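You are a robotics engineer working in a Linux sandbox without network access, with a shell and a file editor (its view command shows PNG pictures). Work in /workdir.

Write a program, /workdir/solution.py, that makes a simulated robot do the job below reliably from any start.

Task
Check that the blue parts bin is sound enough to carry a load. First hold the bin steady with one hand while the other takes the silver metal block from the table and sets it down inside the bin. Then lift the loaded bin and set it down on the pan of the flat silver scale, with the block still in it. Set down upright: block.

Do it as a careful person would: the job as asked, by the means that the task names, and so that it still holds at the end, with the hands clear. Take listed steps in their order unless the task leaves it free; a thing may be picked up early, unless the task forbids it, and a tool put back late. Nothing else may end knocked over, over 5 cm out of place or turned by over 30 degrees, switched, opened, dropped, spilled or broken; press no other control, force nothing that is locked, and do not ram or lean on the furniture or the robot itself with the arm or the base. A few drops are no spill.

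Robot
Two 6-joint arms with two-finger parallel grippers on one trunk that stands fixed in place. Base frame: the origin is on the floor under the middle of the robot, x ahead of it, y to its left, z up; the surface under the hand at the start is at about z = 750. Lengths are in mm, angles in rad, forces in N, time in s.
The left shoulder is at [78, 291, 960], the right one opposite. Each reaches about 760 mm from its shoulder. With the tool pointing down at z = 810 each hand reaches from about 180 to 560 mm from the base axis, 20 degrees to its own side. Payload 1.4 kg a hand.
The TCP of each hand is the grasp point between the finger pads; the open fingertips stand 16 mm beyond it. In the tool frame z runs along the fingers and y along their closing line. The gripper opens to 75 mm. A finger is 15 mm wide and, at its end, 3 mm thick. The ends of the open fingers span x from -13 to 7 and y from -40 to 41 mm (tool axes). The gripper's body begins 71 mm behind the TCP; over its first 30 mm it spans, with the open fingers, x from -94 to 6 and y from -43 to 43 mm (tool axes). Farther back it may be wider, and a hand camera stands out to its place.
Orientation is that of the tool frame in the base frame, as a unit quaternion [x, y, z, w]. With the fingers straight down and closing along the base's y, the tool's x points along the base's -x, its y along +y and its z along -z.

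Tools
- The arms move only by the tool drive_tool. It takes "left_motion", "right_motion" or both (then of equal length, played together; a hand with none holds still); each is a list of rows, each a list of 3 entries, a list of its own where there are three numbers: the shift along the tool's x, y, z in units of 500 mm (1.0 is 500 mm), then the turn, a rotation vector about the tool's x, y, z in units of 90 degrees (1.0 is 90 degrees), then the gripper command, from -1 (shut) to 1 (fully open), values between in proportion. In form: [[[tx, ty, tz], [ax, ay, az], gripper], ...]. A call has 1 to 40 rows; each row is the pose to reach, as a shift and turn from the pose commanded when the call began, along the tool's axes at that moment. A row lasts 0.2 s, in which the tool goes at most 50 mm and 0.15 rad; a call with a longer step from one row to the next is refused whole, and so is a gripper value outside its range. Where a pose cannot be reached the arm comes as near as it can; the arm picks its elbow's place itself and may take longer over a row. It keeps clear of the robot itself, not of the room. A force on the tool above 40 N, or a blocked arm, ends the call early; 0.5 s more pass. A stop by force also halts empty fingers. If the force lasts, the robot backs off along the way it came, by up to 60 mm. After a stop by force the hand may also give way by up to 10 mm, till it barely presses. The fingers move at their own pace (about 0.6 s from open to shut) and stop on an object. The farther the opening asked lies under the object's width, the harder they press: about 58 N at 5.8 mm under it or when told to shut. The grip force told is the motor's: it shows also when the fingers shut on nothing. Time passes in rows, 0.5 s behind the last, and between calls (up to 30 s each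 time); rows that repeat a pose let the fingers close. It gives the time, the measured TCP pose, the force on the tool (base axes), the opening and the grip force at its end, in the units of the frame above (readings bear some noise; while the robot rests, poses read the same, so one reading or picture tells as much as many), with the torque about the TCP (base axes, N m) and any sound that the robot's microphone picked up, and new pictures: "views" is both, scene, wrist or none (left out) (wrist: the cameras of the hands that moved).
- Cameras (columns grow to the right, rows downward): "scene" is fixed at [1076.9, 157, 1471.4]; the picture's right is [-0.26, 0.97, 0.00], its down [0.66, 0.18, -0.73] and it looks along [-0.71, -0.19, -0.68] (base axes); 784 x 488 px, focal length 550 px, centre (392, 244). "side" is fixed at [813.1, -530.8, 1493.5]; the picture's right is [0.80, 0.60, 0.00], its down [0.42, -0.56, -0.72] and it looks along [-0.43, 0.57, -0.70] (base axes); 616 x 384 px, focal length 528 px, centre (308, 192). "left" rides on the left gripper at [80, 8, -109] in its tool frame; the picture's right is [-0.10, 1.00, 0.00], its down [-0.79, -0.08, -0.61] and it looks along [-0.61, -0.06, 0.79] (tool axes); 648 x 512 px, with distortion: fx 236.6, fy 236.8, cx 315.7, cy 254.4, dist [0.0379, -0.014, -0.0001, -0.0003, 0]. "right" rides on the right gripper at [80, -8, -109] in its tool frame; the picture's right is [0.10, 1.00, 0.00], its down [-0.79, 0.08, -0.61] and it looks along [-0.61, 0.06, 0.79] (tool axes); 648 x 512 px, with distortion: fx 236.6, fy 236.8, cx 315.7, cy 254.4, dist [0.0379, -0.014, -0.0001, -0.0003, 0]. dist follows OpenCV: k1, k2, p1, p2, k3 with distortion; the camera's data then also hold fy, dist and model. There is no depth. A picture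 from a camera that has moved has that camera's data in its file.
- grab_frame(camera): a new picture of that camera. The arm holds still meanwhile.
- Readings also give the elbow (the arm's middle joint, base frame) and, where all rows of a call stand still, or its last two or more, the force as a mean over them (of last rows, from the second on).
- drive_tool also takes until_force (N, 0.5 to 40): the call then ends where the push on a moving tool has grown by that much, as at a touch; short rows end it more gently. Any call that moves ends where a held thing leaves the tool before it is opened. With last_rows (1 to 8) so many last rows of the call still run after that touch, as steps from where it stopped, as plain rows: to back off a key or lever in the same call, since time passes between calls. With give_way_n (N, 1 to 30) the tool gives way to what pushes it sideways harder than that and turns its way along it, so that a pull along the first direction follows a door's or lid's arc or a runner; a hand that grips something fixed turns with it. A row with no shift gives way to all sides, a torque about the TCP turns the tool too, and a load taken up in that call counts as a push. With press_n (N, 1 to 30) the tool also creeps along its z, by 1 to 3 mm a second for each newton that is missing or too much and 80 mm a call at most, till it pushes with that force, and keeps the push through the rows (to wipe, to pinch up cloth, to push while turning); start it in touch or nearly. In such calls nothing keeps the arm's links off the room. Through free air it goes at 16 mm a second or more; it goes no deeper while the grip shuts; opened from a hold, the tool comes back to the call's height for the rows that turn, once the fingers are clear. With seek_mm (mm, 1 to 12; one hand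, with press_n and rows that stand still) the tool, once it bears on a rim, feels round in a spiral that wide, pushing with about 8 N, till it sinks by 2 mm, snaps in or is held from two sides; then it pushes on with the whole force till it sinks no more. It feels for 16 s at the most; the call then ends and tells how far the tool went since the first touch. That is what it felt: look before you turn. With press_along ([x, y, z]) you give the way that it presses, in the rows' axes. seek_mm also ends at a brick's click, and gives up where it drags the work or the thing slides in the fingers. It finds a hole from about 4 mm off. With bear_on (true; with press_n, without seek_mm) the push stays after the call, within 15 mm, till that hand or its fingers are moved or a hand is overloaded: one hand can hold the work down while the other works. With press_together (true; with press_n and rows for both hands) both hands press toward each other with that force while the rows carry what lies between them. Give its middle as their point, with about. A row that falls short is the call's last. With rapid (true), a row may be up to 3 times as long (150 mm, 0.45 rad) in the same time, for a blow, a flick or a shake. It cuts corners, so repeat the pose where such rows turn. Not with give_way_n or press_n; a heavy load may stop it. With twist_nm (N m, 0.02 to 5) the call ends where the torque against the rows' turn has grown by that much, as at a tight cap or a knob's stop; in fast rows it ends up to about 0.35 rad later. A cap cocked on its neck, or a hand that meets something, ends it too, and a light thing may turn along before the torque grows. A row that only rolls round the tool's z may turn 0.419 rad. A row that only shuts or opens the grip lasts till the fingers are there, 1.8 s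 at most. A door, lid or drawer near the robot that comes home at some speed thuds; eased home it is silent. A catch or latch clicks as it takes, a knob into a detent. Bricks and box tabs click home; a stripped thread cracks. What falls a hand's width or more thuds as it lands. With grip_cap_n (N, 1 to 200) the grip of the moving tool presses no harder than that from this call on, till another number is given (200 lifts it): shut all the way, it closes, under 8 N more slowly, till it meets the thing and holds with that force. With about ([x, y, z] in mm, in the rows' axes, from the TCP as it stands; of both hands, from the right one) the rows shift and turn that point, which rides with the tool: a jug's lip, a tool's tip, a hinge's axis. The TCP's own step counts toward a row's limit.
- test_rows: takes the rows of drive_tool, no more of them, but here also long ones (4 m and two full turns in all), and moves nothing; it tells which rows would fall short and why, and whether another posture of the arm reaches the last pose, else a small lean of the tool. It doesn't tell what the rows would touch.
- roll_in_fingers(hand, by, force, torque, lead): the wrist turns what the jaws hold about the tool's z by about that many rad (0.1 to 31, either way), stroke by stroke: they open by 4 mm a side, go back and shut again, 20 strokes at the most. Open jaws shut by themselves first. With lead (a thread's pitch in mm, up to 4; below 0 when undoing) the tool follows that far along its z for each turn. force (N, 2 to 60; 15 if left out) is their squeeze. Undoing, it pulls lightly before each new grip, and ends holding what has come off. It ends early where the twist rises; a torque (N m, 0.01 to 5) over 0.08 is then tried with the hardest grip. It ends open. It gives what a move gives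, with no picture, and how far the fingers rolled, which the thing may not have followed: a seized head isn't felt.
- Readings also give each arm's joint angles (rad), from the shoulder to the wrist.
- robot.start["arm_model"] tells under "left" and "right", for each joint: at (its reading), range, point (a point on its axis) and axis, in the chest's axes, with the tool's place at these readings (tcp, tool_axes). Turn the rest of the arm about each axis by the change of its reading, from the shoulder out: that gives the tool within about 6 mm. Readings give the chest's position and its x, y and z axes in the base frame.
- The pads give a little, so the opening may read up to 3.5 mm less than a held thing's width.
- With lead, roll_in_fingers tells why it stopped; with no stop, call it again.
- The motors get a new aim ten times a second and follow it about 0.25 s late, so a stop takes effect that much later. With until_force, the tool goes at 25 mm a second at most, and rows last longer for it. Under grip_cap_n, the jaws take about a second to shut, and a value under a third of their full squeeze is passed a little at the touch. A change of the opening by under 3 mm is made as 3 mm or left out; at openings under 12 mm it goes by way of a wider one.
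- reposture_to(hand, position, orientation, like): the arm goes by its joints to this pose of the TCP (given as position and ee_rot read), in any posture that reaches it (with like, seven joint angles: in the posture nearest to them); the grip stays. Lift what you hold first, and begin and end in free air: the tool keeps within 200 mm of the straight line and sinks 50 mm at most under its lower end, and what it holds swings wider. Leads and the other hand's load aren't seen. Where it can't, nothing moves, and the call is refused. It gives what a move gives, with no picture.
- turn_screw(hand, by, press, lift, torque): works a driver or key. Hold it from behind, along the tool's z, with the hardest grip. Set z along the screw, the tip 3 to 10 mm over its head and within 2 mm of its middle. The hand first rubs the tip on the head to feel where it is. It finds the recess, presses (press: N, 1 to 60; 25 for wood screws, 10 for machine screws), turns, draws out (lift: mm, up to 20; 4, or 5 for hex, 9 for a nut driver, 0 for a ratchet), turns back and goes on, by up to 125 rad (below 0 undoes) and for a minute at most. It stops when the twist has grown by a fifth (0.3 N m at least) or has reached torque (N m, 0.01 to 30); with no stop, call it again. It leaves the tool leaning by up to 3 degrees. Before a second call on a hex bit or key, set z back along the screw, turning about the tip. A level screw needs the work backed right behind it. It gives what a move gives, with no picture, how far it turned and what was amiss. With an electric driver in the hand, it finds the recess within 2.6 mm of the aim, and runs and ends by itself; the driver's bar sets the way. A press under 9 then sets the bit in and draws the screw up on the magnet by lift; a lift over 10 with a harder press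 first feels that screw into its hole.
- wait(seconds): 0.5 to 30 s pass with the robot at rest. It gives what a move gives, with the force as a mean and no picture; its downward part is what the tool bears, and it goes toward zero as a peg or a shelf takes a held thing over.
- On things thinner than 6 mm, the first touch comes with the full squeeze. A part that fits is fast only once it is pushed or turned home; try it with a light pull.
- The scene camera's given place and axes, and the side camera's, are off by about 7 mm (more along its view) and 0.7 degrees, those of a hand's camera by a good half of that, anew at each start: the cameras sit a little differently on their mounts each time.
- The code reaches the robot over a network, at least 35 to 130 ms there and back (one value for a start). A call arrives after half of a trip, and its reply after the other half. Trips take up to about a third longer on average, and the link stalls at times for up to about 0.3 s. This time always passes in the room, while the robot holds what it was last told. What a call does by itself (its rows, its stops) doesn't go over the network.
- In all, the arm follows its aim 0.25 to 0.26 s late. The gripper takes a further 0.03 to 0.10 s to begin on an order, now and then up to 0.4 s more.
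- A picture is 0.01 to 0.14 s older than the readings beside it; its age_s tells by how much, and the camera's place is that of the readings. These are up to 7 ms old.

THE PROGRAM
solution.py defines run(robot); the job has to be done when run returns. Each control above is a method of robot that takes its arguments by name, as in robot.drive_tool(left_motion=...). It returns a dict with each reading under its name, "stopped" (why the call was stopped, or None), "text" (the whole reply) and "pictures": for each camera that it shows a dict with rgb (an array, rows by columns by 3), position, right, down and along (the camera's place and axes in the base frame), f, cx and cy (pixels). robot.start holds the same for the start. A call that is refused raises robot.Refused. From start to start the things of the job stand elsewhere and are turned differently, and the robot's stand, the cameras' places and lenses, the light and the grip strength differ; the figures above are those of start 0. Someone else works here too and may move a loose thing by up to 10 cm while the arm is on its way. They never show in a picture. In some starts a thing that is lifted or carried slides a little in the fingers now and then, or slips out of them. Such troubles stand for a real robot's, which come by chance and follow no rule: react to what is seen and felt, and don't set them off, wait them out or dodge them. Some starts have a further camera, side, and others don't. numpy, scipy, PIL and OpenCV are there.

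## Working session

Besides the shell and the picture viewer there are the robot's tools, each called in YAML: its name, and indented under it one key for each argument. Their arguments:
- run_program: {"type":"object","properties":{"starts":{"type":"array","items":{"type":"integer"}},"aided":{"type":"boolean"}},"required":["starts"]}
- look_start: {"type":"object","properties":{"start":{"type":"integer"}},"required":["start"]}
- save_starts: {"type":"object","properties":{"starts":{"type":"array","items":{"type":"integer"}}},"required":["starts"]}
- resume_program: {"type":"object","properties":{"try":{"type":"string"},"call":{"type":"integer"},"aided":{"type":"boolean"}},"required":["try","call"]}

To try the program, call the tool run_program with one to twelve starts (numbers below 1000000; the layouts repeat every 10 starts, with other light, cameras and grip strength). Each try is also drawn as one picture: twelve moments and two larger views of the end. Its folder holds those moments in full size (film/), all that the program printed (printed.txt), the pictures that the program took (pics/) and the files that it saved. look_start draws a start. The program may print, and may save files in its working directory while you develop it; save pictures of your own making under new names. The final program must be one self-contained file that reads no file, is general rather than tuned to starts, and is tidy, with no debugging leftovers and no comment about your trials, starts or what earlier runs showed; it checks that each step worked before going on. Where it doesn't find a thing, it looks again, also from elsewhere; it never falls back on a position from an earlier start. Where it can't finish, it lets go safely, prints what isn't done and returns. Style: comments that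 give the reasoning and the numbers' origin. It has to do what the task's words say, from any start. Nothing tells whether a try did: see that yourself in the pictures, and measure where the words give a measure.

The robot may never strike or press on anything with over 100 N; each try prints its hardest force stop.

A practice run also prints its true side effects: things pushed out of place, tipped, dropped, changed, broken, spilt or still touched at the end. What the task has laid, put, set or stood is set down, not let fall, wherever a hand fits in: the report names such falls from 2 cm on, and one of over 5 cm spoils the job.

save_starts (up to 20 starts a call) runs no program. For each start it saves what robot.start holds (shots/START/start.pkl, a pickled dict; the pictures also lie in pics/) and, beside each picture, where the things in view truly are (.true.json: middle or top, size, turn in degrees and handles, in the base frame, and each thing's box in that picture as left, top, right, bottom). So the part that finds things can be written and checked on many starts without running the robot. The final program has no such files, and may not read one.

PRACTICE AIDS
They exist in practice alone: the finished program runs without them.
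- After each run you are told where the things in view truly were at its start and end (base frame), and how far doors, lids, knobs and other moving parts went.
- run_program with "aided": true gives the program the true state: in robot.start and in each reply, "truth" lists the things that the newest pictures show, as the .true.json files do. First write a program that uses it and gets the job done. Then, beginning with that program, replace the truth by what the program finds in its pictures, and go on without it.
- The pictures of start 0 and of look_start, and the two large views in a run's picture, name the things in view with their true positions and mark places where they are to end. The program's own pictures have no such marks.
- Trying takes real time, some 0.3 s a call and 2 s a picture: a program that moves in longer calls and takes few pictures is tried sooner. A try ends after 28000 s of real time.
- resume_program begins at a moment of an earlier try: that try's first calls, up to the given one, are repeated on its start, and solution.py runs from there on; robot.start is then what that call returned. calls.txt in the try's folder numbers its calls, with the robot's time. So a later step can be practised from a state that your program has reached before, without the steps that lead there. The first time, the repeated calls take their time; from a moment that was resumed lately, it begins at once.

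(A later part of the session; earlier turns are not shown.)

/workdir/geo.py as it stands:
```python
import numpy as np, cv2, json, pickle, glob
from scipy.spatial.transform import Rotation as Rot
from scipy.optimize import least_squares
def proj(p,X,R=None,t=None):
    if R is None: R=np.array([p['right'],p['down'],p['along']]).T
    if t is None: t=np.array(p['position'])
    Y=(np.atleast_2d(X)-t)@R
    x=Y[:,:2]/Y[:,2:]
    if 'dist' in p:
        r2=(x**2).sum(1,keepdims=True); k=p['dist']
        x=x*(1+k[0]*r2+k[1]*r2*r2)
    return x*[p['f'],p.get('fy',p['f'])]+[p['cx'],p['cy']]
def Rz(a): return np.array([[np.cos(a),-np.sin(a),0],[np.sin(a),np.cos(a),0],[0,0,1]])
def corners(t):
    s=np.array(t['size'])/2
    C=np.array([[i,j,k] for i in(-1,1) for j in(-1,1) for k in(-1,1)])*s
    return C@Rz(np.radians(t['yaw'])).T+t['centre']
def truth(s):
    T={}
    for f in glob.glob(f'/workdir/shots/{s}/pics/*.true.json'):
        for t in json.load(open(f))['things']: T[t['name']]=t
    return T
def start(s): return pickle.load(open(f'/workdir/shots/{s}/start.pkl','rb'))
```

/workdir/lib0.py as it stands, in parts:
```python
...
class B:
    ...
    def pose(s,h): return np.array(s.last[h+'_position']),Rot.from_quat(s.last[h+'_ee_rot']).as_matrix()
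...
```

```bash
cd /workdir; cat > src/a_head.py <<'E'
"""Load test of the blue parts bin.

One hand grips a side wall of the bin and holds it while the other stands the
metal block inside. The holding hand then carries the bin to the scale.

Units are mm and rad, in the robot's base frame. A pose is a pair (place, axes):
a point and a rotation matrix whose columns are the thing's own x, y and z.
The frames of bin and scale have their origin under their middle, the block's
is in its middle; the bin's low front and the scale's display lie towards -y.
"""
import itertools

import cv2
import numpy as np
from scipy.ndimage import map_coordinates
from scipy.spatial import cKDTree
from scipy.spatial.transform import Rotation

DEG = np.pi / 180
UP = np.array([0.0, 0.0, 1.0])
OTHER = {"left": "right", "right": "left"}
TABLE_Z = 750.0  # from the robot's description

# Sizes of the things, measured in pictures.
BIN_TOP = np.array([74.5, 117.0])   # half width and length, outside, at the rim
BIN_FOOT = np.array([71.0, 113.5])  # the same at the foot: the walls taper
BIN_HEIGHT, BIN_FRONT_HEIGHT = 125.0, 65.0
BIN_WALL, BIN_FLOOR = 3.0, 4.0      # thicknesses
BIN_POST = 12.0                     # strip of full height on each side of the low front
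BIN_LEDGE = 10.0                    # stacking ledge inside the back wall
BLOCK = np.array([18.0, 18.0, 37.5])  # half sizes
SCALE = np.array([85.0, 110.0])       # half sizes
SCALE_HEIGHT, SCALE_CORNER = 18.0, 20.0
PAN = np.array([0.0, 17.5, SCALE_HEIGHT])  # middle of the plate beyond the display
TARE, TARE_RADIUS = np.array([55.0, -86.0, SCALE_HEIGHT]), 9.0


class Trouble(Exception):
    """A step did not work; the job looks again and goes on from what it sees."""


# ---------------------------------------------------------------- geometry

def turn(vector):
    """Rotation matrix (or matrices) of rotation vector(s)."""
    vector = np.asarray(vector, float)
    return Rotation.from_rotvec(vector.reshape(-1, 3)).as_matrix().reshape(vector.shape + (3,))


def turn_vector(axes):
    return Rotation.from_matrix(axes).as_rotvec()


def yawed(angle):
    return turn(np.multiply.outer(angle, UP))


def standing(x, y, yaw, z=TABLE_Z):
    return np.array([x, y, z], float), yawed(yaw)


def yaw_of(pose):
    return np.arctan2(pose[1][1, 0], pose[1][0, 0])


def lean_of(pose):
    """Angle between the thing's z and the vertical."""
    return np.arccos(np.clip(pose[1][2, 2], -1, 1))


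def to_world(pose, points):
    return points @ pose[1].T + pose[0]


def to_local(pose, points):
    return (points - pose[0]) @ pose[1]


def compose(outer, inner):
    return to_world(outer, inner[0]), outer[1] @ inner[1]


def inverse(pose):
    return -pose[0] @ pose[1], pose[1].T


def shifted(pose, by):
    return pose[0] + by, pose[1]


def at_height(pose, z):
    return np.r_[pose[0][:2], z], pose[1]


def gap(a, b):
    """Distance and angle between two poses."""
    return np.linalg.norm(a[0] - b[0]), np.linalg.norm(turn_vector(a[1].T @ b[1]))


def between(a, b, shares):
    """Poses (as arrays) at these shares of the straight way from a to b."""
    shares = np.asarray(shares, float)[:, None]
    return a[0] + shares * (b[0] - a[0]), a[1] @ turn(shares * turn_vector(a[1].T @ b[1]))


def tool_axes(heading, tilt):
    """Fingers down with the camera looking along heading, then tipped forward by tilt."""
    return yawed(heading) @ turn(np.multiply.outer(tilt, [0.0, -1.0, 0.0])) @ np.diag([-1.0, 1.0, -1.0])


def box_distance(points, middle, half):
    """Signed distance from an axis-parallel box."""
    q = np.abs(points - middle) - half
    return np.linalg.norm(np.maximum(q, 0), axis=-1) + np.minimum(q.max(-1), 0)


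def combinations(*choices):
    """One array per argument, together holding every combination."""
    return [grid.ravel() for grid in np.meshgrid(*choices, indexing="ij")]

E
cat > src/b_arm_model.py <<'E'

# ---------------------------------------------------------------- reach and clearance

# Link sizes and joint ranges as robot.start["arm_model"] tells them. The arm is a
# swivel, three parallel hinges (shoulder, elbow, wrist), a wrist yaw and a roll.
SWIVEL = {"left": np.array([60.0, 300.0, 960.0]), "right": np.array([60.0, -300.0, 960.0])}
SHOULDER_OUT, UPPER_ARM, FOREARM, WRIST_LINK = 20.0, 264.0, 252.3, 74.1
YAW_POINT = np.array([-44.0, 0.0, -166.0])  # where yaw and roll axes cross, tool frame
ELBOW_ZERO, ELBOW_MAX, WRIST_MAX, ROLL_MAX = 0.24, 3.05, 1.53, 2.05
# The plate that carries both arms, and the mast on it (middle, half sizes), from pictures.
TRUNK_BOXES = [([30, 0, 860], [105, 420, 35]), ([0, 0, 1200], [35, 35, 350])]


def posture(hand, places, axes):
    """Inverse kinematics for arrays of tool poses.

    Gives the slack to the nearest limit (in mm; a joint's slack counts 2 mm a
    degree; below zero is out of reach) and balls (centres, radii) along the arm.
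    """
    crossing = places + axes @ YAW_POINT
    out = (crossing - SWIVEL[hand]) * [1, 1, 0]
    out /= np.linalg.norm(out, axis=1, keepdims=True)
    along = axes[:, :, 2]
    pitch = np.arctan2((along * out).sum(1), along[:, 2]) % (2 * np.pi)  # from straight up
    wrist_yaw = np.arcsin(np.clip((along * np.cross(UP, out)).sum(1), -1, 1))

    def direction(angle):
        return np.sin(angle)[:, None] * out + np.cos(angle)[:, None] * UP

    shoulder = SWIVEL[hand] + SHOULDER_OUT * out
    wrist = crossing - WRIST_LINK * direction(pitch)
    ahead, above = ((wrist - shoulder) * out).sum(1), (wrist - shoulder)[:, 2]
    span = np.hypot(ahead, above)
    bend = np.arccos(np.clip((span**2 - UPPER_ARM**2 - FOREARM**2) / (2 * UPPER_ARM * FOREARM), -1, 1))
    raised = np.arctan2(ahead, above) - np.arctan2(FOREARM * np.sin(bend), UPPER_ARM + FOREARM * np.cos(bend))
    elbow = shoulder + UPPER_ARM * direction(raised)
    front, facing = direction(pitch - np.pi / 2), -axes[:, :, 0]
    roll = np.arctan2((np.cross(front, facing) * along).sum(1), (front * facing).sum(1))
    joints = np.min([ELBOW_MAX - ELBOW_ZERO - bend, WRIST_MAX - np.abs(pitch - raised - bend - ELBOW_ZERO),
                     WRIST_MAX - np.abs(wrist_yaw), ROLL_MAX - np.abs(roll)], axis=0)
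    slack = np.minimum(UPPER_ARM + FOREARM - span, 2 * joints / DEG)

    links = [shoulder + share * (elbow - shoulder) for share in np.linspace(0, 1, 6)]
    links += [elbow + share * (wrist - elbow) for share in np.linspace(0, 1, 7)[1:]]
    links += [crossing, crossing + 35 * front, crossing + 65 * front]  # the yaw motor stands out in front
    return slack, (np.stack(links, axis=1), np.full(len(links), 40.0))


def hand_balls(opening):
    """Balls (centres in the tool frame, radii) that fill fingers, body and camera."""
    balls = []
    # A finger is a wedge: 3 mm thick and 15 wide at the tip, 22 thick and 100 wide at its root.
    for z, front in ((14, -7), (4, -16), (-8, -27), (-22, -40), (-36, -54), (-50, -72), (-62, -88)):
        radius = np.interp(z, [-70, 16], [11, 1.5])
        back = 7 - radius
        for x in np.linspace(front, back, int((back - front) / (radius + 6)) + 2):
            balls += [(x, side * (opening / 2 + radius), z, radius) for side in (-1, 1)]
    balls += [(x, y, -84, 15) for x in np.linspace(-81, -7, 5) for y in np.linspace(-30, 30, 4)]
    balls += [(-44, 0, z, 32) for z in (-115, -140)] + [(-82, 0, -108, 16)]
    balls += [(x, 0, -121, 12) for x in range(0, 80, 15)] + [(89, 0, -120, 22)]
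    balls = np.array(balls, float)
    return balls[:, :3], balls[:, 3]


def arm_balls(hand, places, axes, opening):
    """Slack, and the balls of hand and arm in the base frame, for arrays of tool poses."""
    slack, (links, link_radii) = posture(hand, places, axes)
    centres, radii = hand_balls(opening)
    centres = places[:, None] + centres @ axes.transpose(0, 2, 1)
    return slack, np.concatenate([centres, links], axis=1), np.r_[radii, link_radii]


def bin_distance(pose, points):
    """Distance of points from the bin's walls."""
    q = to_local(pose, points)
    q[..., 0] = np.abs(q[..., 0])  # the two sides are alike
    (w, l), h = (BIN_TOP + BIN_FOOT) / 2, BIN_HEIGHT / 2
    boxes = [([w - 1.5, 0, h], [3, l + 2, h]),
             ([0, l - BIN_LEDGE / 2, h], [w, BIN_LEDGE / 2 + 2, h]),
             ([0, 1.5 - l, BIN_FRONT_HEIGHT / 2], [w, 3, BIN_FRONT_HEIGHT / 2]),
             ([w - BIN_POST / 2, 1.5 - l, h], [BIN_POST / 2, 3, h])]
    return np.min([box_distance(q, *box) for box in boxes], axis=0)


class Room:
    """What a hand has to keep clear of: table, trunk and, where given, bin, block and the other arm."""

    def __init__(self, bin_pose=None, block=None, other_arm=None):
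        self.bin, self.block = bin_pose, block
        self.other = []  # one search tree for each size of ball
        if other_arm is not None:
            centres, radii = other_arm
            sizes = 8 * np.ceil(radii / 8)
            self.other = [(cKDTree(centres[sizes == s]), radii[sizes == s].max()) for s in np.unique(sizes)]

    def check(self, hand, places, axes, opening):
        """Slack to the arm's limits and clearance, for arrays of tool poses."""
        slack, _ = posture(hand, places, axes)
        clearance = np.full(len(slack), -np.inf)
        reached = slack > 0
        if reached.any():
            _, centres, radii = arm_balls(hand, places[reached], axes[reached], opening)
            gaps = [centres[..., 2] - TABLE_Z + 8]  # fingertips may work close to the table
            gaps += [box_distance(centres, *box) for box in TRUNK_BOXES]
            if self.bin is not None:
                gaps.append(bin_distance(self.bin, centres))
            if self.block is not None:
                gaps.append(box_distance(to_local(self.block, centres), 0, BLOCK))
            # Both arms are off by some mm and the robot keeps its own margin: 15 mm extra.
            gaps += [tree.query(centres, distance_upper_bound=150)[0] - size - 15 for tree, size in self.other]
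            clearance[reached] = (np.min(gaps, axis=0) - radii).min(1)
        return slack, clearance

    def check_lift(self, hand, places, axes, opening, rise):
        """The worst slack and clearance on a vertical way of this length above each pose."""
        found = [self.check(hand, places + share * np.multiply.outer(rise, UP), axes, opening)
                 for share in (0, 0.25, 0.5, 1)]
        return tuple(np.min(found, axis=0))

    def check_way(self, hand, poses, opening):
        """The worst slack and clearance on straight lines through these poses."""
        legs = [between(a, b, np.linspace(0, 1, 9)[1:]) for a, b in zip(poses, poses[1:])]
        slack, clearance = self.check(hand, *map(np.concatenate, zip(*legs)), opening)
        return slack.min(), clearance.min()


def shortfall(value, enough, least):
    """Cost of a margin: none from enough on, 1 at the least allowed, infinite below it."""
    cost = np.clip((enough - value) / (enough - least), 0, 1) ** 2
    return np.where(value >= least, cost, np.inf)

E
cat > src/c_plan.py <<'E'

# ---------------------------------------------------------------- planning

WALL_OPENING = 44.0   # fingers this far apart go over the wall: 20 mm spare a side
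WALL_DEPTH = 24.0     # TCP under the rim; deeper, the leaning hand's body would meet the rim
WALL_RISE = 75.0      # from here above the grip the fingertips are 35 mm clear of the rim
CARRY_HEIGHT = 42.0   # bin's foot over the table: 21 mm over the tare button
BLOCK_OPENING = 66.0  # 15 mm spare a side
LOOSE_OPENING = 52.0  # to let go of the block between the bin's walls
BLOCK_DEPTH = 13.0    # TCP under the block's top: the whole pads bear, the body stays over the rim
OVER_RIM = 22.0       # the carried block's foot passes this high over the rim


def tare_clearance(scale, places, axes):
    """Gap between the tare button and the foot of the bin, for arrays of bin poses."""
    button = ((to_world(scale, TARE) - places)[:, None] @ axes)[:, 0, :2]
    return box_distance(button, 0, BIN_FOOT + 2) - TARE_RADIUS


def plan_goal(hand, grip, bin_pose, scale):
    """Cost and pose of the best place on the pan for a bin held at grip (tool pose in the bin's frame).

    The bin is longer than the pan, and would cover the tare button in most headings;
    so it is turned, and shifted off the pan's middle as little as the button and the reach allow.
    """
    shifts = np.arange(-42.0, 43.0, 6.0)
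    dx, dy, swing = combinations(shifts, shifts, np.arange(-120, 121, 7.5) * DEG)
    places = to_world(scale, PAN + np.c_[dx, dy, 0 * dx])
    axes = yawed(yaw_of(bin_pose) + swing)
    cost = (np.hypot(dx, dy) / 25) ** 2 + 3 * shortfall(tare_clearance(scale, places, axes), 30, 16) + 0.2 * swing**2
    keep = np.isfinite(cost)
    places, axes, cost = places[keep], axes[keep], cost[keep]
    tool = places + axes @ grip[0], axes @ grip[1]
    # The loaded arm sags, so its command has to reach higher than the tool gets.
    slack = np.minimum(posture(hand, *tool)[0], posture(hand, tool[0] + 45 * UP, tool[1])[0])
    cost = cost + 3 * shortfall(slack, 35, 8)
    best = cost.argmin()
    return cost[best], (places[best], axes[best])


def plan_grips(hand, bin_pose, scale):
    """Grips on the side walls by which this hand can carry the bin to the pan, as (cost, grip), best first.

    The scale is beyond the reach of a hand that points down, so the hand leans forward
    in the plane of the wall, and grips on the near side of the wall's middle.
    """
    side, way, back, tilt = combinations([-1, 1], [-1, 1], [0.0, 20.0, 40.0, 55.0], np.array([25, 35, 45, 52, 58]) * DEG)
    wall = np.interp(BIN_HEIGHT - WALL_DEPTH, [0, BIN_HEIGHT], [BIN_FOOT[0], BIN_TOP[0]]) - BIN_WALL / 2
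    places = np.c_[side * wall, -way * back, np.full(len(side), BIN_HEIGHT - WALL_DEPTH)]
    axes = tool_axes(way * np.pi / 2, tilt)
    slack, clearance = Room(bin_pose).check_lift(hand, to_world(bin_pose, places), bin_pose[1] @ axes, WALL_OPENING, WALL_RISE)
    # Away from the middle the load twists the wall between the pads.
    cost = 2 * shortfall(slack, 35, 10) + 2 * shortfall(clearance, 12, 3) + (back / 45) ** 2 + 0.5 * tilt**2
    grips = [(cost[k] + plan_goal(hand, (places[k], axes[k]), bin_pose, scale)[0], (places[k], axes[k]))
             for k in np.flatnonzero(np.isfinite(cost))]
    return sorted((g for g in grips if np.isfinite(g[0])), key=lambda g: g[0])


def plan_spots(hand, hold, bin_pose, room, grip):
    """Upright block poses in the bin, as (cost, pose), best first; hold is the tool's pose in the block's frame."""
    x, y, yaw = combinations(np.arange(-30.0, 31.0, 10.0), np.arange(-70.0, 71.0, 14.0), np.arange(0, 360, 15) * DEG)
    local = np.c_[x, y, np.full(len(x), BIN_FLOOR + BLOCK[2])]
    places, axes = to_world(bin_pose, local), bin_pose[1] @ yawed(yaw)
    rise = BIN_HEIGHT - BIN_FLOOR + OVER_RIM
    slack, clearance = room.check_lift(hand, places + axes @ hold[0], axes @ hold[1], LOOSE_OPENING, rise)
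    clearance = np.minimum(clearance, bin_distance(bin_pose, places) - np.hypot(*BLOCK[:2]))
    # In line with the carrying hand and near to it, the block twists that grip least.
    twist = ((y - grip[0][1]) / 90) ** 2 + ((x - grip[0][0]) / 200) ** 2
    cost = 2 * shortfall(slack, 35, 8) + 4 * shortfall(clearance, 25, 8) + twist
    return [(cost[k], (places[k], axes[k])) for k in np.argsort(cost)[:12] if np.isfinite(cost[k])]


def plan_picks(hand, block, room):
    """Grips on the standing block, as (cost, tool pose in the block's frame), best first."""
    quarter, tilt = combinations(np.arange(4), np.array([0, 15, 25, 35, 45]) * DEG)
    places = np.tile([0, 0, BLOCK[2] - BLOCK_DEPTH], (len(tilt), 1))
    axes = tool_axes(quarter * np.pi / 2, tilt)
    slack, clearance = room.check_lift(hand, to_world(block, places), block[1] @ axes, BLOCK_OPENING, BIN_HEIGHT + OVER_RIM)
    cost = 2 * shortfall(slack, 35, 8) + 4 * shortfall(clearance, 25, 4) + tilt**2
    return [(cost[k], (places[k], axes[k])) for k in np.argsort(cost) if np.isfinite(cost[k])]


def over_rim(tool, hold):
    """The tool pose raised till the upright block, held at hold, clears the rim."""
    return at_height(tool, TABLE_Z + BIN_HEIGHT + OVER_RIM + BLOCK[2] + hold[0][2])


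def plan_loading(hand, block, bin_pose, room, grip):
    """Cost, hold and spot of the best way for this hand to take the standing block into the bin."""
    best = np.inf, None, None
    for pick_cost, hold in plan_picks(hand, block, room):
        if pick_cost >= best[0]:
            break
        for spot_cost, spot in plan_spots(hand, hold, bin_pose, room, grip):
            if pick_cost + spot_cost >= best[0]:
                break
            slack, clearance = room.check_way(hand, [over_rim(compose(p, hold), hold) for p in (block, spot)], 2 * BLOCK[0])
            if slack > 5 and clearance > 5:
                best = pick_cost + spot_cost, hold, spot
    return best


def balls_at(hand, tool, opening):
    _, centres, radii = arm_balls(hand, tool[0][None], tool[1][None], opening)
    return centres[0], radii


def plan_job(bin_pose, block, scale):
    """Which hand holds and carries, and by which grip, so that the other can load the block meanwhile."""
    options = sorted(((cost, hand, grip) for hand in OTHER for cost, grip in plan_grips(hand, bin_pose, scale)),
                     key=lambda option: option[0])
    best = np.inf, None, None
    for cost, hand, grip in options:
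        if cost + 1.5 >= best[0]:  # loading seldom costs less, so the rest cannot win
            break
        room = Room(bin_pose, other_arm=balls_at(hand, compose(bin_pose, grip), BIN_WALL))
        cost += plan_loading(OTHER[hand], block, bin_pose, room, grip)[0]
        if cost < best[0]:
            best = cost, hand, grip
    return best

E
cat > tplan.py <<'E'
import time,sys
exec(''.join(open(f'/workdir/src/{n}.py').read() for n in('a_head','b_arm_model','c_plan')))
from geo import truth
np.set_printoptions(precision=1,suppress=True)
def poses(T):
    b=T['blue parts bin']; k=T['short test block']; p=T['parts scale pan']
    sc=standing(*p['top'][:2],p['yaw']*DEG); sc=shifted(sc,-sc[1]@[0,17.5,0])
    return standing(*b['centre'][:2],b['yaw']*DEG),standing(*k['centre'][:2],k['yaw']*DEG,787.5),sc
if __name__=='__main__':
  for s in range(10):
    B,K,S=poses(truth(s)); t=time.time()
    c,h,g=plan_job(B,K,S)
    if h is None: print(s,'none',[x[0] for x in plan_grips('left',B,S)]); continue
    gc,G=plan_goal(h,g,B,S); room=Room(B,other_arm=balls_at(h,compose(B,g),3))
    lc,hold,spot=plan_loading(OTHER[h],K,B,room,g)
    tl=lambda R:round(np.degrees(np.arccos(-R[2,2])))
    tp=compose(K,hold); ts=compose(spot,hold); tg=compose(G,g)
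    print(s,'%.1f'%c,h,g[0],tl(g[1]),'goal %.1f'%gc,to_local(S,G[0])-PAN,'swing',round(np.degrees(turn_vector(G[1]@B[1].T)[2])),'tare',tare_clearance(S,G[0][None],G[1][None]),'slack',posture(h,tg[0][None]+45*UP,tg[1][None])[0],
      '| load %.1f'%lc,tl(hold[1]),to_local(B,spot[0])[:2],'pick',np.ravel(room.check_lift(OTHER[h],tp[0][None],tp[1][None],66,147)),'spot',np.ravel(room.check_lift(OTHER[h],ts[0][None],ts[1][None],52,143)),'%.1fs'%(time.time()-t))
E
python3 tplan.py
```

```text
0 5.7 left [-72.3 -55.  101. ] 58 goal 0.3 [0. 6. 0.] swing 60 tare [29.4] slack [32.1] | load 3.4 35 [ 0. 28.] pick [44.1 25. ] spot [22.6 14.3] 53.3s
1 5.6 left [ 72.3  40.  101. ] 52 goal 0.9 [0. 6. 0.] swing 120 tare [32.6] slack [40.1] | load 3.5 35 [  0. -56.] pick [76.2 25. ] spot [25.3 14.3] 16.7s
2 7.7 left [-72.3  40.  101. ] 58 goal 1.6 [-24.   6.   0.] swing 0 tare [25.6] slack [26.9] | load 4.2 35 [ -0. -42.] pick [97.9 17.6] spot [18.1 14.3] 18.9s
3 4.7 left [ 72.3 -55.  101. ] 58 goal 0.4 [-6.  6.  0.] swing -7 tare [28.3] slack [28.2] | load 2.4 15 [20. 28.] pick [30.8 17.3] spot [51.4 17.4] 33.7s
4 5.6 left [ 72.3  20.  101. ] 58 goal 0.5 [0. 6. 0.] swing 60 tare [29.4] slack [28.3] | load 4.4 35 [ 10. -56.] pick [60.1 25. ] spot [20.  11.3] 56.8s
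5 4.7 left [-72.3 -40.  101. ] 58 goal 0.5 [ 0. 12.  0.] swing 68 tare [31.] slack [42.8] | load 2.9 35 [-0. 42.] pick [62.9 25. ] spot [66.1 14.3] 21.1s
6 4.0 left [ 72.3  20.  101. ] 58 goal 0.8 [ 0. 12.  0.] swing 98 tare [32.] slack [34.7] | load 2.4 25 [-10. -56.] pick [54.7 25. ] spot [34.7 15. ] 19.8s
7 10.4 left [-72.3 -55.  101. ] 58 goal 0.1 [0. 0. 0.] swing -38 tare [29.8] slack [92.6] | load 8.3 45 [ 0. 56.] pick [111.5   9.9] spot [122.4   8. ] 16.1s
8 4.8 left [ 72.3 -55.  101. ] 58 goal 1.3 [-18.   0.   0.] swing 0 tare [25.6] slack [23.7] | load 1.5 25 [-0. 28.] pick [49.1 25. ] spot [64.9 20.5] 28.2s
9 4.7 left [ 72.3 -40.  101. ] 58 goal 0.4 [-12.   6.   0.] swing -30 tare [27.4] slack [38.] | load 2.9 35 [-0. 42.] pick [52.6 25. ] spot [53.4 14.3] 73.3s
```

```bash
cd /workdir; python3 - <<'E'
import re
p='src/b_arm_model.py'; s=open(p).read()
a=s.index('def hand_balls'); b=s.index('def shortfall')
s=s[:a]+'''def hand_balls(opening):
    """Balls (centres in the tool frame, radii) that fill fingers, body and camera."""
    balls = []
    # A finger is a wedge: 3 mm thick and 15 wide at the tip, 22 thick and 100 wide at its root.
    for z, front, count in ((14, -7, 2), (-2, -21, 2), (-22, -38, 3), (-42, -58, 3), (-61, -86, 5)):
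        radius = np.interp(z, [-70, 16], [11, 1.5])
        for x in np.linspace(front, 7 - radius, count):
            balls += [(x, side * (opening / 2 + radius), z, radius) for side in (-1, 1)]
    balls += [(x, y, -85, 16) for x in np.linspace(-80, -8, 4) for y in (-29, 0, 29)]
    balls += [(-44, 0, z, 32) for z in (-115, -140)] + [(-82, 0, -108, 16)]
    balls += [(x, 0, -121, 12) for x in (0, 20, 40, 60)] + [(89, 0, -120, 22)]
    balls = np.array(balls, float)
    return balls[:, :3], balls[:, 3]


def arm_balls(hand, places, axes, opening):
    """The balls of hand and arm in the base frame, for arrays of tool poses."""
    links, link_radii = posture(hand, places, axes)[1]
    centres, radii = hand_balls(opening)
    centres = places[:, None] + centres @ axes.transpose(0, 2, 1)
    return np.concatenate([centres, links], axis=1), np.r_[radii, link_radii]


def balls_at(hand, tool, opening):
    centres, radii = arm_balls(hand, tool[0][None], tool[1][None], opening)
    return centres[0], radii


def bin_distance(pose, points):
    """Distance of points from the bin's walls."""
    q = to_local(pose, points)
    q[..., 0] = np.abs(q[..., 0])  # the two sides are alike
    (w, l), h = BIN_TOP - BIN_WALL, BIN_HEIGHT / 2
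    boxes = [([w, 0, h], [BIN_WALL, l + BIN_WALL, h]),
             ([0, l - BIN_LEDGE / 2, h], [w, BIN_LEDGE / 2 + BIN_WALL, h]),
             ([0, -l, BIN_FRONT_HEIGHT / 2], [w, BIN_WALL, BIN_FRONT_HEIGHT / 2]),
             ([w - BIN_POST / 2, -l, h], [BIN_POST / 2, BIN_WALL, h])]
    return np.min([box_distance(q, *box) for box in boxes], axis=0)


class Room:
    """What a hand has to keep clear of: table, trunk and, where given, bin, block and the other arm."""

    AMPLE = 30.0  # more clearance than this is not worked out

    def __init__(self, bin_pose=None, block=None, other_arm=None):
        # Each obstacle is a box around it (middle, half sizes) and its distance function.
        self.obstacles = [(*box, lambda q, box=box: box_distance(q, *box)) for box in TRUNK_BOXES]
        if bin_pose is not None:
            half = np.r_[BIN_TOP, BIN_HEIGHT / 2]
            self.obstacles.append((to_world(bin_pose, half * UP), np.abs(bin_pose[1]) @ half,
                                   lambda q: bin_distance(bin_pose, q)))
        if block is not None:
            self.obstacles.append((block[0], np.abs(block[1]) @ BLOCK,
                                   lambda q: box_distance(to_local(block, q), 0, BLOCK)))
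        if other_arm is not None:
            centres, radii = other_arm
            radii = radii + 15  # both arms are off by some mm, and the robot keeps a margin of its own
            low, high = (centres - radii[:, None]).min(0), (centres + radii[:, None]).max(0)
            self.obstacles.append(((low + high) / 2, (high - low) / 2, lambda q: (cdist(q, centres) - radii).min(1)))

    def check(self, hand, places, axes, opening):
        """Slack to the arm's limits and clearance, for arrays of tool poses."""
        centres, radii = arm_balls(hand, places, axes, opening)
        gaps = centres[..., 2] - TABLE_Z + 8  # fingertips may work close to the table
        for middle, half, distance in self.obstacles:
            near = (np.abs(centres - middle) - half).max(-1) < radii + self.AMPLE
            gaps[near] = np.minimum(gaps[near], distance(centres[near]))
        return posture(hand, places, axes)[0], np.minimum((gaps - radii).min(1), self.AMPLE)

    def check_lift(self, hand, places, axes, opening, rise):
        """The worst slack and clearance on a vertical way of this length above each pose."""
        slack = np.minimum(posture(hand, places, axes)[0], posture(hand, places + rise * UP, axes)[0])
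        clearance = np.full(len(slack), self.AMPLE)
        for share in (0, 0.25, 0.5, 1):
            alive = (slack > 0) & (clearance > 0)
            if alive.any():
                found = self.check(hand, places[alive] + share * rise * UP, axes[alive], opening)[1]
                clearance[alive] = np.minimum(clearance[alive], found)
        return slack, clearance

    def check_way(self, hand, poses, opening):
        """The worst slack and clearance on straight lines through these poses."""
        legs = [between(a, b, np.linspace(0, 1, 9)[1:]) for a, b in zip(poses, poses[1:])]
        slack, clearance = self.check(hand, *map(np.concatenate, zip(*legs)), opening)
        return slack.min(), clearance.min()


'''+s[b:]
open(p,'w').write(s)
p='src/a_head.py'; s=open(p).read()
s=s.replace('from scipy.spatial import cKDTree','from scipy.spatial.distance import cdist')
s=s.replace('''    return np.linalg.norm(np.maximum(q, 0), axis=-1) + np.minimum(q.max(-1), 0)''','''    outside = np.maximum(q, 0)
    return np.sqrt(np.einsum("...i,...i", outside, outside)) + np.minimum(q.max(-1), 0)''')
open(p,'w').write(s)
p='src/c_plan.py'; s=open(p).read()
a=s.index('def balls_at'); b=s.index('def plan_job')
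s=s[:a]+s[b:]
s=s.replace("np.arange(-30.0, 31.0, 10.0), np.arange(-70.0, 71.0, 14.0), np.arange(0, 360, 15) * DEG","np.arange(-24.0, 25.0, 12.0), np.arange(-66.0, 67.0, 22.0), np.arange(0, 360, 15) * DEG")
s=s.replace("    for cost, hand, grip in options:","    for cost, hand, grip in options[:12]:")
open(p,'w').write(s)
E
python3 tplan.py
```

```text
0 5.1 left [-72.3 -40.  101. ] 58 goal 0.4 [0. 6. 0.] swing 60 tare [29.4] slack [30.9] | load 3.5 25 [12. 22.] pick [63.7 25. ] spot [16.3 14.1] 1.7s
1 5.3 left [-72.3  20.  101. ] 58 goal 0.7 [-18.   0.   0.] swing 0 tare [26.8] slack [32.5] | load 3.9 35 [  0. -66.] pick [76.2 25. ] spot [26.9 12. ] 1.1s
2 8.3 left [-72.3  40.  101. ] 58 goal 1.6 [-24.   6.   0.] swing 0 tare [25.6] slack [26.9] | load 4.3 35 [  0. -44.] pick [97.9 16.9] spot [17.9 14.4] 1.0s
3 4.9 left [ 72.3 -40.  101. ] 58 goal 0.6 [-12.  12.   0.] swing 0 tare [27.5] slack [41.2] | load 3.1 15 [12. 22.] pick [30.8 17.3] spot [49.4 13.4] 1.6s
4 5.6 left [ 72.3  20.  101. ] 58 goal 0.5 [0. 6. 0.] swing 60 tare [29.4] slack [28.3] | load 4.4 35 [  0. -44.] pick [60.1 25. ] spot [33.7  9.3] 1.9s
5 4.6 left [-72.3 -55.  101. ] 58 goal 0.5 [ 0. 12.  0.] swing 68 tare [31.] slack [45.7] | load 2.1 25 [-0. 22.] pick [64.7 18.2] spot [47.  18.4] 1.2s
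6 4.0 left [ 72.3  20.  101. ] 58 goal 0.8 [ 0. 12.  0.] swing 98 tare [32.] slack [34.7] | load 2.5 25 [-12. -44.] pick [54.7 25. ] spot [37.1 14.2] 0.9s
7 none [np.float64(0.5117051592072966), np.float64(0.523094935056354), np.float64(0.5924191695872942), np.float64(0.5924191695872942), np.float64(0.6500533687846657), np.float64(0.695836783604882), np.float64(0.695836783604882), np.float64(0.7970950650101423), np.float64(0.7970950650101423), np.float64(0.9301563448197834), np.float64(1.0631647942652034), np.float64(1.185011762179887), np.float64(1.185011762179887), np.float64(1.2884293761974746), np.float64(1.2884293761974746), np.float64(1.2887692555936128), np.float64(1.36649757737342), np.float64(1.3896876576027348), np.float64(1.3896876576027348), np.float64(1.7668684979689073), np.float64(1.8522055115346177), np.float64(1.8887154658835907), np.float64(1.8887154658835907), np.float64(1.9921330799011785), np.float64(1.9921330799011785), np.float64(2.0926568284307923), np.float64(2.0926568284307923), np.float64(2.1018704061390836), np.float64(2.1070601583922244), np.float64(2.228494566232731), np.float64(2.2309024731165987), np.float64(2.2309024731166103)]
8 4.5 left [ 72.3 -55.  101. ] 58 goal 1.3 [-18.   0.   0.] swing 0 tare [25.6] slack [23.7] | load 1.1 25 [-0. 22.] pick [49.1 25. ] spot [63.9 22.4] 1.3s
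9 4.4 left [ 72.3 -55.  101. ] 58 goal 0.4 [-12.   6.   0.] swing -30 tare [27.4] slack [40.5] | load 1.9 25 [ 0. 22.] pick [68.4 25. ] spot [18.3 22.4] 1.8s
```

```bash
cd /workdir; cat > exp2.py <<'E'

import pickle
np.set_printoptions(precision=1,suppress=True,linewidth=200)
class X:
    def __init__(s,robot):
        s.r=robot; s.last=robot.start; s.g={'left':75,'right':75}; s.log=[('start',robot.start)]; s.T={}; s.tw={h:np.eye(3) for h in OTHER}; s.upd()
    def upd(s):
        for t in s.last.get('truth',[]): s.T[t['name']]=t
    def pose(s,h): return np.array(s.last[h+'_position']),Rotation.from_quat(s.last[h+'_ee_rot']).as_matrix()
    def go(s,tag,h,goal=None,g=None,v=30,w=0.09,hold=0,**kw):
        p0=s.pose(h); goal=goal or p0
        if g is not None: s.g[h]=g
        C=p0[1]@s.tw[h]
        d=C.T@(goal[0]-p0[0]); a=C.T@turn_vector(goal[1]@p0[1].T)
        n=int(max(1,np.ceil(np.linalg.norm(d)/v),np.ceil(np.linalg.norm(a)/w))); n=min(n,40-hold)
        sh=np.r_[(1-np.cos(np.pi*np.arange(1,n+1)/n))/2,[1]*hold]
        rows=[[(d*k/500).tolist(),(a*k/(np.pi/2)).tolist(),s.g[h]/37.5-1] for k in sh]
        s.last=s.r.drive_tool(**{h+'_motion':rows},**kw); s.log.append((tag,s.last)); s.upd()
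        pm=s.pose(h)
        if not s.last['stopped']: s.tw[h]=pm[1].T@C@turn(a)
        b=s.T['blue parts bin']; k=s.T['short test block']
        print(tag,h[0],'t',s.last['time_s'],pm[0],'err',pm[0]-goal[0],'rot',np.degrees(turn_vector(pm[1]@goal[1].T)),'F',s.last[h+'_contact_force'],'open',s.last[h+'_opening'],s.last[h+'_gripper_force'],s.last['stopped'] or '',s.last.get('sound',''),
              '| bin',b['centre'],b['yaw'],b['tilt'],'blk',k['centre'],k['yaw'],k['tilt'] if kw.get('views') else '')
    def world(s):
        T=s.T; b=T['blue parts bin']; k=T['short test block']; p=T['parts scale pan']
        sc=standing(*p['top'][:2],p['yaw']*DEG); sc=shifted(sc,-sc[1]@[0,17.5,0])
        return standing(*b['centre'][:2],b['yaw']*DEG),standing(*k['centre'][:2],k['yaw']*DEG,787.5),sc
def run(robot):
    x=X(robot)
    try: go(x)
    finally: pickle.dump(x.log,open('log.pkl','wb'))
def go(x):
    B,K,S=x.world()
    c,h,g=plan_job(B,K,S); o=OTHER[h]
    print('plan',c,h,g[0],np.degrees(np.arccos(-g[1][2,2])))
    x.go('park',o,(np.array([260,-330,990.]),tool_axes(0.3,0.)),views='both')
    G=compose(B,g)
    x.go('look1',h,shifted(G,130*UP-30*G[1][:,2]*[1,1,0]),g=WALL_OPENING,views='both')
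    B,K,S=x.world(); G=compose(B,g)
    x.go('look2',h,shifted(G,WALL_RISE*UP),views='both')
    B,K,S=x.world(); G=compose(B,g)
    x.go('look3',h,shifted(G,WALL_RISE*UP))
    x.go('down',h,G,v=12,views='both')
    x.go('shut',h,g=0,hold=3,views='both')
    B,K,S=x.world()
    room=Room(B,other_arm=balls_at(h,x.pose(h),3))
    c,hold,spot=plan_loading(o,K,B,room,g)
    print('load',c,np.degrees(np.arccos(-hold[1][2,2])),to_local(B,spot[0]))
    P=compose(K,hold)
    x.go('blook1',o,over_rim(P,hold),g=BLOCK_OPENING,views='both')
    B,K,S=x.world(); P=compose(K,hold)
    x.go('blook2',o,shifted(P,55*UP),views='both',v=20)
    x.go('bdown',o,P,v=12,views='both')
    x.go('bshut',o,g=0,hold=3)
    x.go('blift',o,over_rim(P,hold),v=20,views='both')
    Q=compose(spot,hold)
    x.go('bover',o,over_rim(Q,hold),v=20,views='both')
    x.go('bin',o,shifted(Q,20*UP),v=15,views='both')
    x.go('btouch',o,shifted(Q,-15*UP),v=4,until_force=6,views='both')
    x.go('bopen',o,g=LOOSE_OPENING,hold=3)
    x.go('bup',o,shifted(Q,100*UP),v=15,views='both')
    x.go('park',o,(np.array([260,-330,990.]),tool_axes(0.3,0.)),views='both')
    B,K,S=x.world()
    g=compose(inverse(B),x.pose(h))
    c,goal=plan_goal(h,g,B,S)
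    print('goal',c,goal[0],np.degrees(yaw_of(goal)))
    x.go('lift',h,compose(shifted(B,CARRY_HEIGHT*UP),g),v=8,views='both')
    x.go('lift2',h,compose(shifted(B,CARRY_HEIGHT*UP),g),v=8,views='both',hold=2)
    x.go('carry',h,compose(at_height(goal,TABLE_Z+CARRY_HEIGHT),g),v=12,w=0.05,views='both')
    x.go('carry2',h,compose(at_height(goal,TABLE_Z+CARRY_HEIGHT),g),v=12,w=0.05,views='both',hold=2)
    x.go('set',h,compose(shifted(goal,-20*UP),g),v=4,until_force=7,views='both')
    x.go('open',h,g=WALL_OPENING,hold=3,views='both')
    x.go('up',h,shifted(x.pose(h),60*UP-40*x.pose(h)[1][:,2]),v=15,views='both')
    x.go('park',h,(np.array([330,330,990.]),tool_axes(-0.3,0.3)),views='both')
E
cat src/a_head.py src/b_arm_model.py src/c_plan.py exp2.py > solution.py
```

```text
(no output)
```

run_program:
  starts: [0,2]
  aided: true

```text
start 0: the program ran to its end; ended at 57 s after 25 calls; force stops 0; side effects: scale was pushed out of place; picture: runs/003_start0/film.png
truly, at the start (base frame, mm): blue parts bin middle [491.0, -40.0, 812.0], turned -103.0 degrees; short test block middle [273.0, -114.0, 787.0], turned 56.0 degrees; cover bin top [491.0, -40.0, 754.0], turned -103.0 degrees; parts scale pan top [677.0, 143.0, 768.0], turned -135.0 degrees; usb stick middle [316.0, -340.0, 754.0], turned -65.0 degrees; down button middle [538.0, -293.0, 798.0], slid to -0.0 (shut 0.0, open 3.0); probe button middle [517.0, -319.0, 798.0], slid to -0.0 (shut 0.0, open 3.0); speed dial middle [488.0, -350.0, 804.0], turned to 70.0 degrees (shut 0.0, open 70.0); parts scale tare button middle [565.0, 178.0, 769.0], slid to -0.0 (shut 0.0, open 2.0); power switch middle [573.0, -264.0, 798.0], turned to 20.0 degrees (shut 0.0, open 20.0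); up button middle [560.0, -311.0, 798.0], slid to -0.0 (shut 0.0, open 3.0); cycle button middle [539.0, -337.0, 798.0], slid to -0.0 (shut 0.0, open 3.0); jog box middle [558.0, -330.0, 773.0], turned -129.0 degrees; emergency stop middle [534.0, -387.0, 815.0], slid to 0.0 (shut 0.0, open 7.0); parts scale middle [665.0, 156.0, 759.0], turned -135.0 degrees
truly, at the end (base frame, mm): blue parts bin middle [665.0, 148.0, 812.0], turned -41.0 degrees; short test block middle [699.0, 221.0, 791.0], turned 107.0 degrees; cover bin top [665.0, 148.0, 754.0], turned -41.0 degrees; parts scale pan top [731.0, 353.0, 768.0], turned -110.0 degrees; usb stick middle [316.0, -340.0, 754.0], turned -65.0 degrees; speed dial middle [488.0, -350.0, 804.0], turned to 70.0 degrees (shut 0.0, open 70.0); probe button middle [517.0, -319.0, 798.0], slid to -0.0 (shut 0.0, open 3.0); emergency stop middle [534.0, -387.0, 815.0], slid to 0.0 (shut 0.0, open 7.0); down button middle [538.0, -293.0, 798.0], slid to -0.0 (shut 0.0, open 3.0); cycle button middle [539.0, -337.0, 798.0], slid to -0.0 (shut 0.0, open 3.0); up button middle [560.0, -311.0, 798.0], slid to -0.0 (shut 0.0, open 3.0); parts scale tare button middle [615.0, 338.0, 769.0], slid to -0.0 (shut 0.0, open 2.0); jog box middle [558.0, -330.0, 773.0], turned -129.0 degrees; power switch middle [573.0, -264.0, 798.0], turned to 20.0 degrees (shut 0.0, open 20.0); parts scale middle [714.0, 360.0, 759.0], turned -110.0 degrees
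truly, parts that move: down button slides from 0 (shut) to 3 (open) mm: -0 at the start, -0 to -0 on the way, -0 at the end; probe button slides from 0 (shut) to 3 (open) mm: -0 at the start, -0 to -0 on the way, -0 at the end; speed dial turns from 0 (shut) to 70 (open) degrees: 70 at the start, 70 to 70 on the way, 70 at the end; parts scale tare button slides from 0 (shut) to 2 (open) mm: -0 at the start, -0 to -0 on the way, -0 at the end; power switch turns from 0 (shut) to 20 (open) degrees: 20 at the start, 20 to 20 on the way, 20 at the end; up button slides from 0 (shut) to 3 (open) mm: -0 at the start, -0 to -0 on the way, -0 at the end; cycle button slides from 0 (shut) to 3 (open) mm: -0 at the start, -0 to -0 on the way, -0 at the end; emergency stop slides from 0 (shut) to 7 (open) mm: 0 at the start, 0 to 0 on the way, 0 at the end
 F [2.0, 1.2, -1.4] open 35.7 57.7 stopped in row 6 (right hand): the force on the tool changed by as much as was asked; the commanded pose now lies on the row's line, as far along as the tool got  | bin [492.0, -46.0, 812.0] -102.0 0 blk [507.0, -54.0, 796.0] 50.0 2
bopen r t 31.9 [509.3 -53.8 819.1] err [ 0.4 -0.2 -0.2] rot [ 0.1 -0.1 -0.1] F [3.7, 1.2, -0.2] open 51.8 0.1   | bin [492.0, -46.0, 812.0] -102.0 0 blk [507.0, -56.0, 791.0] 50.0 
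bup r t 33.9 [517.7 -48.5 914. ] err [ 4.2  2.1 -2. ] rot [-0.  -0.2 -0.1] F [-1.3, -0.8, -1.5] open 51.8 0.0   | bin [492.0, -46.0, 812.0] -102.0 0 blk [507.0, -56.0, 791.0] 50.0 0
park r t 37.2 [ 259.8 -324.  1000.7] err [-0.2  6.  10.7] rot [ 0.7 -1.4 -0.1] F [2.9, 0.5, 2.1] open 51.8 0.0   | bin [492.0, -46.0, 812.0] -102.0 0 blk [507.0, -56.0, 791.0] 50.0 0
goal 0.27692454224643015 [681.2 138.8 768. ] -42.00000000000001
lift l t 39.1 [460.1  47.1 867.1] err [-10.5   8.4 -26. ] rot [2.4 3.2 0.2] F [0.2, -0.7, -5.7] open 2.7 57.9   | bin [479.0, -35.0, 822.0] -102.0 4 blk [492.0, -44.0, 800.0] 50.0 4
lift2 l t 41.0 [459.8  48.7 874.3] err [-10.8  10.  -18.8] rot [ 3.9  3.7 -0.8] F [0.4, -1.3, -7.6] open 2.7 58.1   | bin [477.0, -32.0, 826.0] -103.0 6 blk [490.0, -41.0, 803.0] 49.0 6
carry l t 46.0 [598.  100.2 900.6] err [  0.8 -62.4   7.5] rot [-4.5 -0.3 -7.7] F [-8.0, 1.2, -4.6] open 2.7 58.1   | bin [664.0, 48.0, 857.0] -52.0 15 blk [715.0, 111.0, 813.0] 96.0 15
carry2 l t 48.3 [599.5 184.1 888.6] err [ 2.3 21.5 -4.5] rot [3.3 1.3 2.2] F [-5.1, -0.1, -5.6] open 2.7 57.9   | bin [671.0, 155.0, 838.0] -41.0 10 blk [708.0, 231.0, 803.0] 106.0 10
set l t 49.8 [596.3 181.2 881.5] err [-0.9 18.6 32.4] rot [2.5 2.4 1.7] F [-2.6, 0.9, -1.5] open 2.7 58.2 stopped in row 4 (left hand): the force on the tool changed by as much as was asked; the commanded pose now lies on the row's line, as far along as the tool got  | bin [669.0, 154.0, 832.0] -41.0 10 blk [707.0, 230.0, 797.0] 106.0 10
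open l t 51.5 [596.7 182.9 883.6] err [0.4 1.7 2.1] rot [ 0.7 -0.4  0.4] F [-1.4, 0.8, 0.1] open 44.4 0.0   | bin [665.0, 148.0, 812.0] -41.0 0 blk [699.0, 221.0, 791.0] 107.0 0
up l t 53.3 [585.6 165.6 965.6] err [10.6  9.3  1.4] rot [ 0.2  0.3 -0.1] F [-2.2, 1.7, -2.1] open 44.4 0.0   | bin [665.0, 148.0, 812.0] -41.0 0 blk [699.0, 221.0, 791.0] 107.0 0
park l t 57.0 [ 351.1  350.1 1017.9] err [21.1 20.1 27.9] rot [-5.2 -0.   2.6] F [-1.4, -0.9, -2.6] open 44.4 0.1   | bin [665.0, 148.0, 812.0] -41.0 0 blk [699.0, 221.0, 791.0] 107.0 0

start 2: the program ran to its end; ended at 54 s after 25 calls; force stops 0; side effects: none; picture: runs/003_start2/film.png
truly, at the start (base frame, mm): blue parts bin middle [557.0, -27.0, 812.0], turned 28.0 degrees; short test block middle [474.0, -175.0, 787.0], turned -11.0 degrees; cover bin top [557.0, -27.0, 754.0], turned 28.0 degrees; parts scale pan top [713.0, 107.0, 768.0], turned -135.0 degrees; parts scale tare button middle [600.0, 142.0, 769.0], slid to -0.0 (shut 0.0, open 2.0); usb stick middle [352.0, -375.0, 754.0], turned -65.0 degrees; speed dial middle [523.0, -385.0, 804.0], turned to 70.0 degrees (shut 0.0, open 70.0); probe button middle [552.0, -354.0, 798.0], slid to -0.0 (shut 0.0, open 3.0); down button middle [573.0, -329.0, 798.0], slid to -0.0 (shut 0.0, open 3.0); power switch middle [608.0, -300.0, 798.0], turned to 20.0 degrees (shut 0.0, open 20.0); cycle button middle [575.0, -373.0, 798.0], slid to -0.0 (shut 0.0, open 3.0); up button middle [595.0, -347.0, 798.0], slid to -0.0 (shut 0.0, open 3.0); parts scale middle [700.0, 120.0, 759.0], turned -135.0 degrees; jog box middle [593.0, -366.0, 773.0], turned -129.0 degrees; emergency stop middle [569.0, -423.0, 815.0], slid to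 0.0 (shut 0.0, open 7.0)
truly, at the end (base frame, mm): blue parts bin middle [726.0, 119.0, 830.0], turned 28.0 degrees; short test block middle [742.0, 79.0, 809.0], turned 27.0 degrees; cover bin top [726.0, 119.0, 772.0], turned 28.0 degrees; parts scale pan top [713.0, 107.0, 768.0], turned -135.0 degrees; usb stick middle [352.0, -375.0, 754.0], turned -65.0 degrees; speed dial middle [523.0, -385.0, 804.0], turned to 70.0 degrees (shut 0.0, open 70.0); probe button middle [552.0, -354.0, 798.0], slid to -0.0 (shut 0.0, open 3.0); down button middle [573.0, -329.0, 798.0], slid to -0.0 (shut 0.0, open 3.0); emergency stop middle [569.0, -423.0, 815.0], slid to 0.0 (shut 0.0, open 7.0); cycle button middle [575.0, -373.0, 798.0], slid to -0.0 (shut 0.0, open 3.0); up button middle [595.0, -347.0, 798.0], slid to -0.0 (shut 0.0, open 3.0); jog box middle [593.0, -366.0, 773.0], turned -129.0 degrees; power switch middle [608.0, -300.0, 798.0], turned to 20.0 degrees (shut 0.0, open 20.0); parts scale tare button middle [600.0, 142.0, 769.0], slid to -0.0 (shut 0.0, open 2.0)
truly, parts that move: parts scale tare button slides from 0 (shut) to 2 (open) mm: -0 at the start, -0 to -0 on the way, -0 at the end; speed dial turns from 0 (shut) to 70 (open) degrees: 70 at the start, 70 to 70 on the way, 70 at the end; probe button slides from 0 (shut) to 3 (open) mm: -0 at the start, -0 to -0 on the way, -0 at the end; down button slides from 0 (shut) to 3 (open) mm: -0 at the start, -0 to -0 on the way, -0 at the end; power switch turns from 0 (shut) to 20 (open) degrees: 20 at the start, 20 to 20 on the way, 20 at the end; cycle button slides from 0 (shut) to 3 (open) mm: -0 at the start, -0 to -0 on the way, -0 at the end; up button slides from 0 (shut) to 3 (open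) mm: -0 at the start, -0 to -0 on the way, -0 at the end; emergency stop slides from 0 (shut) to 7 (open) mm: 0 at the start, 0 to 0 on the way, 0 at the end
5.6] err [-5.9 -4.3 34.6] rot [-0.2  1.6  0.2] F [0.3, 0.1, -0.9] open 35.8 53.9 stopped in row 2 (right hand): the force on the tool changed by as much as was asked; the commanded pose now lies on the row's line, as far along as the tool got  | bin [559.0, -26.0, 812.0] 28.0 0 blk [574.0, -71.0, 807.0] 29.0 2
bopen r t 30.1 [576.8 -68.  837.2] err [3.  1.1 1.6] rot [ 0.4 -0.8 -0.2] F [-0.2, 0.5, 0.4] open 51.6 0.0   | bin [559.0, -26.0, 812.0] 28.0 0 blk [575.0, -66.0, 791.0] 28.0 
bup r t 31.9 [583.7 -64.7 909.6] err [ 4.   0.1 -6.4] rot [ 0.1 -0.   0.1] F [-0.4, -0.4, -1.9] open 51.6 0.0   | bin [559.0, -26.0, 812.0] 28.0 0 blk [575.0, -66.0, 791.0] 28.0 0
park r t 35.5 [ 261.9 -323.1 1004.2] err [ 1.9  6.9 14.2] rot [ 0.5 -0.9  0.3] F [3.1, 1.7, 1.3] open 51.6 0.0   | bin [559.0, -26.0, 812.0] 28.0 0 blk [575.0, -66.0, 791.0] 28.0 0
goal 1.5251078067936379 [734.2 119.7 768. ] 28.0
lift l t 37.4 [465.6 -24.2 870.5] err [ -9.6   5.9 -27.7] rot [ 2.2  3.  -0.1] F [1.1, -1.1, -5.5] open 2.9 53.8   | bin [547.0, -18.0, 821.0] 28.0 4 blk [562.0, -57.0, 798.0] 28.0 4
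lift2 l t 39.3 [463.8 -22.3 877.3] err [-11.4   7.8 -20.9] rot [2.4 4.5 0.6] F [1.1, -0.3, -7.9] open 2.9 53.8   | bin [543.0, -16.0, 825.0] 29.0 5 blk [558.0, -55.0, 801.0] 28.0 6
carry l t 43.9 [646.2 105.7 898.9] err [-4.2 -9.9  0.7] rot [-2.2  3.5  2.5] F [-8.5, 0.8, -6.3] open 2.9 54.0   | bin [723.0, 108.0, 843.0] 31.0 7 blk [738.0, 70.0, 819.0] 30.0 7
carry2 l t 45.4 [650.3 116.7 895.3] err [-0.1  1.1 -2.9] rot [-0.4  0.9 -0.2] F [-9.8, -0.1, -6.3] open 2.9 54.1   | bin [729.0, 117.0, 842.0] 28.0 5 blk [744.0, 78.0, 818.0] 28.0 5
set l t 46.7 [648.3 117.  890.6] err [-2.1  1.4 36.4] rot [-0.   1.8 -0.2] F [1.7, -0.4, -0.9] open 2.9 53.9 stopped in row 3 (left hand): the force on the tool changed by as much as was asked; the commanded pose now lies on the row's line, as far along as the tool got  | bin [728.0, 118.0, 840.0] 28.0 5 blk [743.0, 79.0, 815.0] 28.0 5
open l t 48.5 [650.3 116.6 891.3] err [ 2.  -0.4  0.7] rot [-0.2 -0.7  0.1] F [6.1, 0.0, 0.3] open 44.4 0.1   | bin [726.0, 119.0, 830.0] 28.0 0 blk [742.0, 79.0, 809.0] 27.0 0
up l t 50.4 [649.3 143.  988.3] err [14.6 -3.6 15.6] rot [-0.4 -1.6  0.1] F [-4.0, -0.1, -0.5] open 44.4 0.2   | bin [726.0, 119.0, 830.0] 28.0 0 blk [742.0, 79.0, 809.0] 27.0 0
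park l t 53.6 [ 330.9  315.2 1040.8] err [  0.9 -14.8  50.8] rot [ 2.8  3.5 -4.9] F [3.7, 0.0, 1.7] open 44.4 0.2   | bin [726.0, 119.0, 830.0] 28.0 0 blk [742.0, 79.0, 809.0] 27.0 0
```

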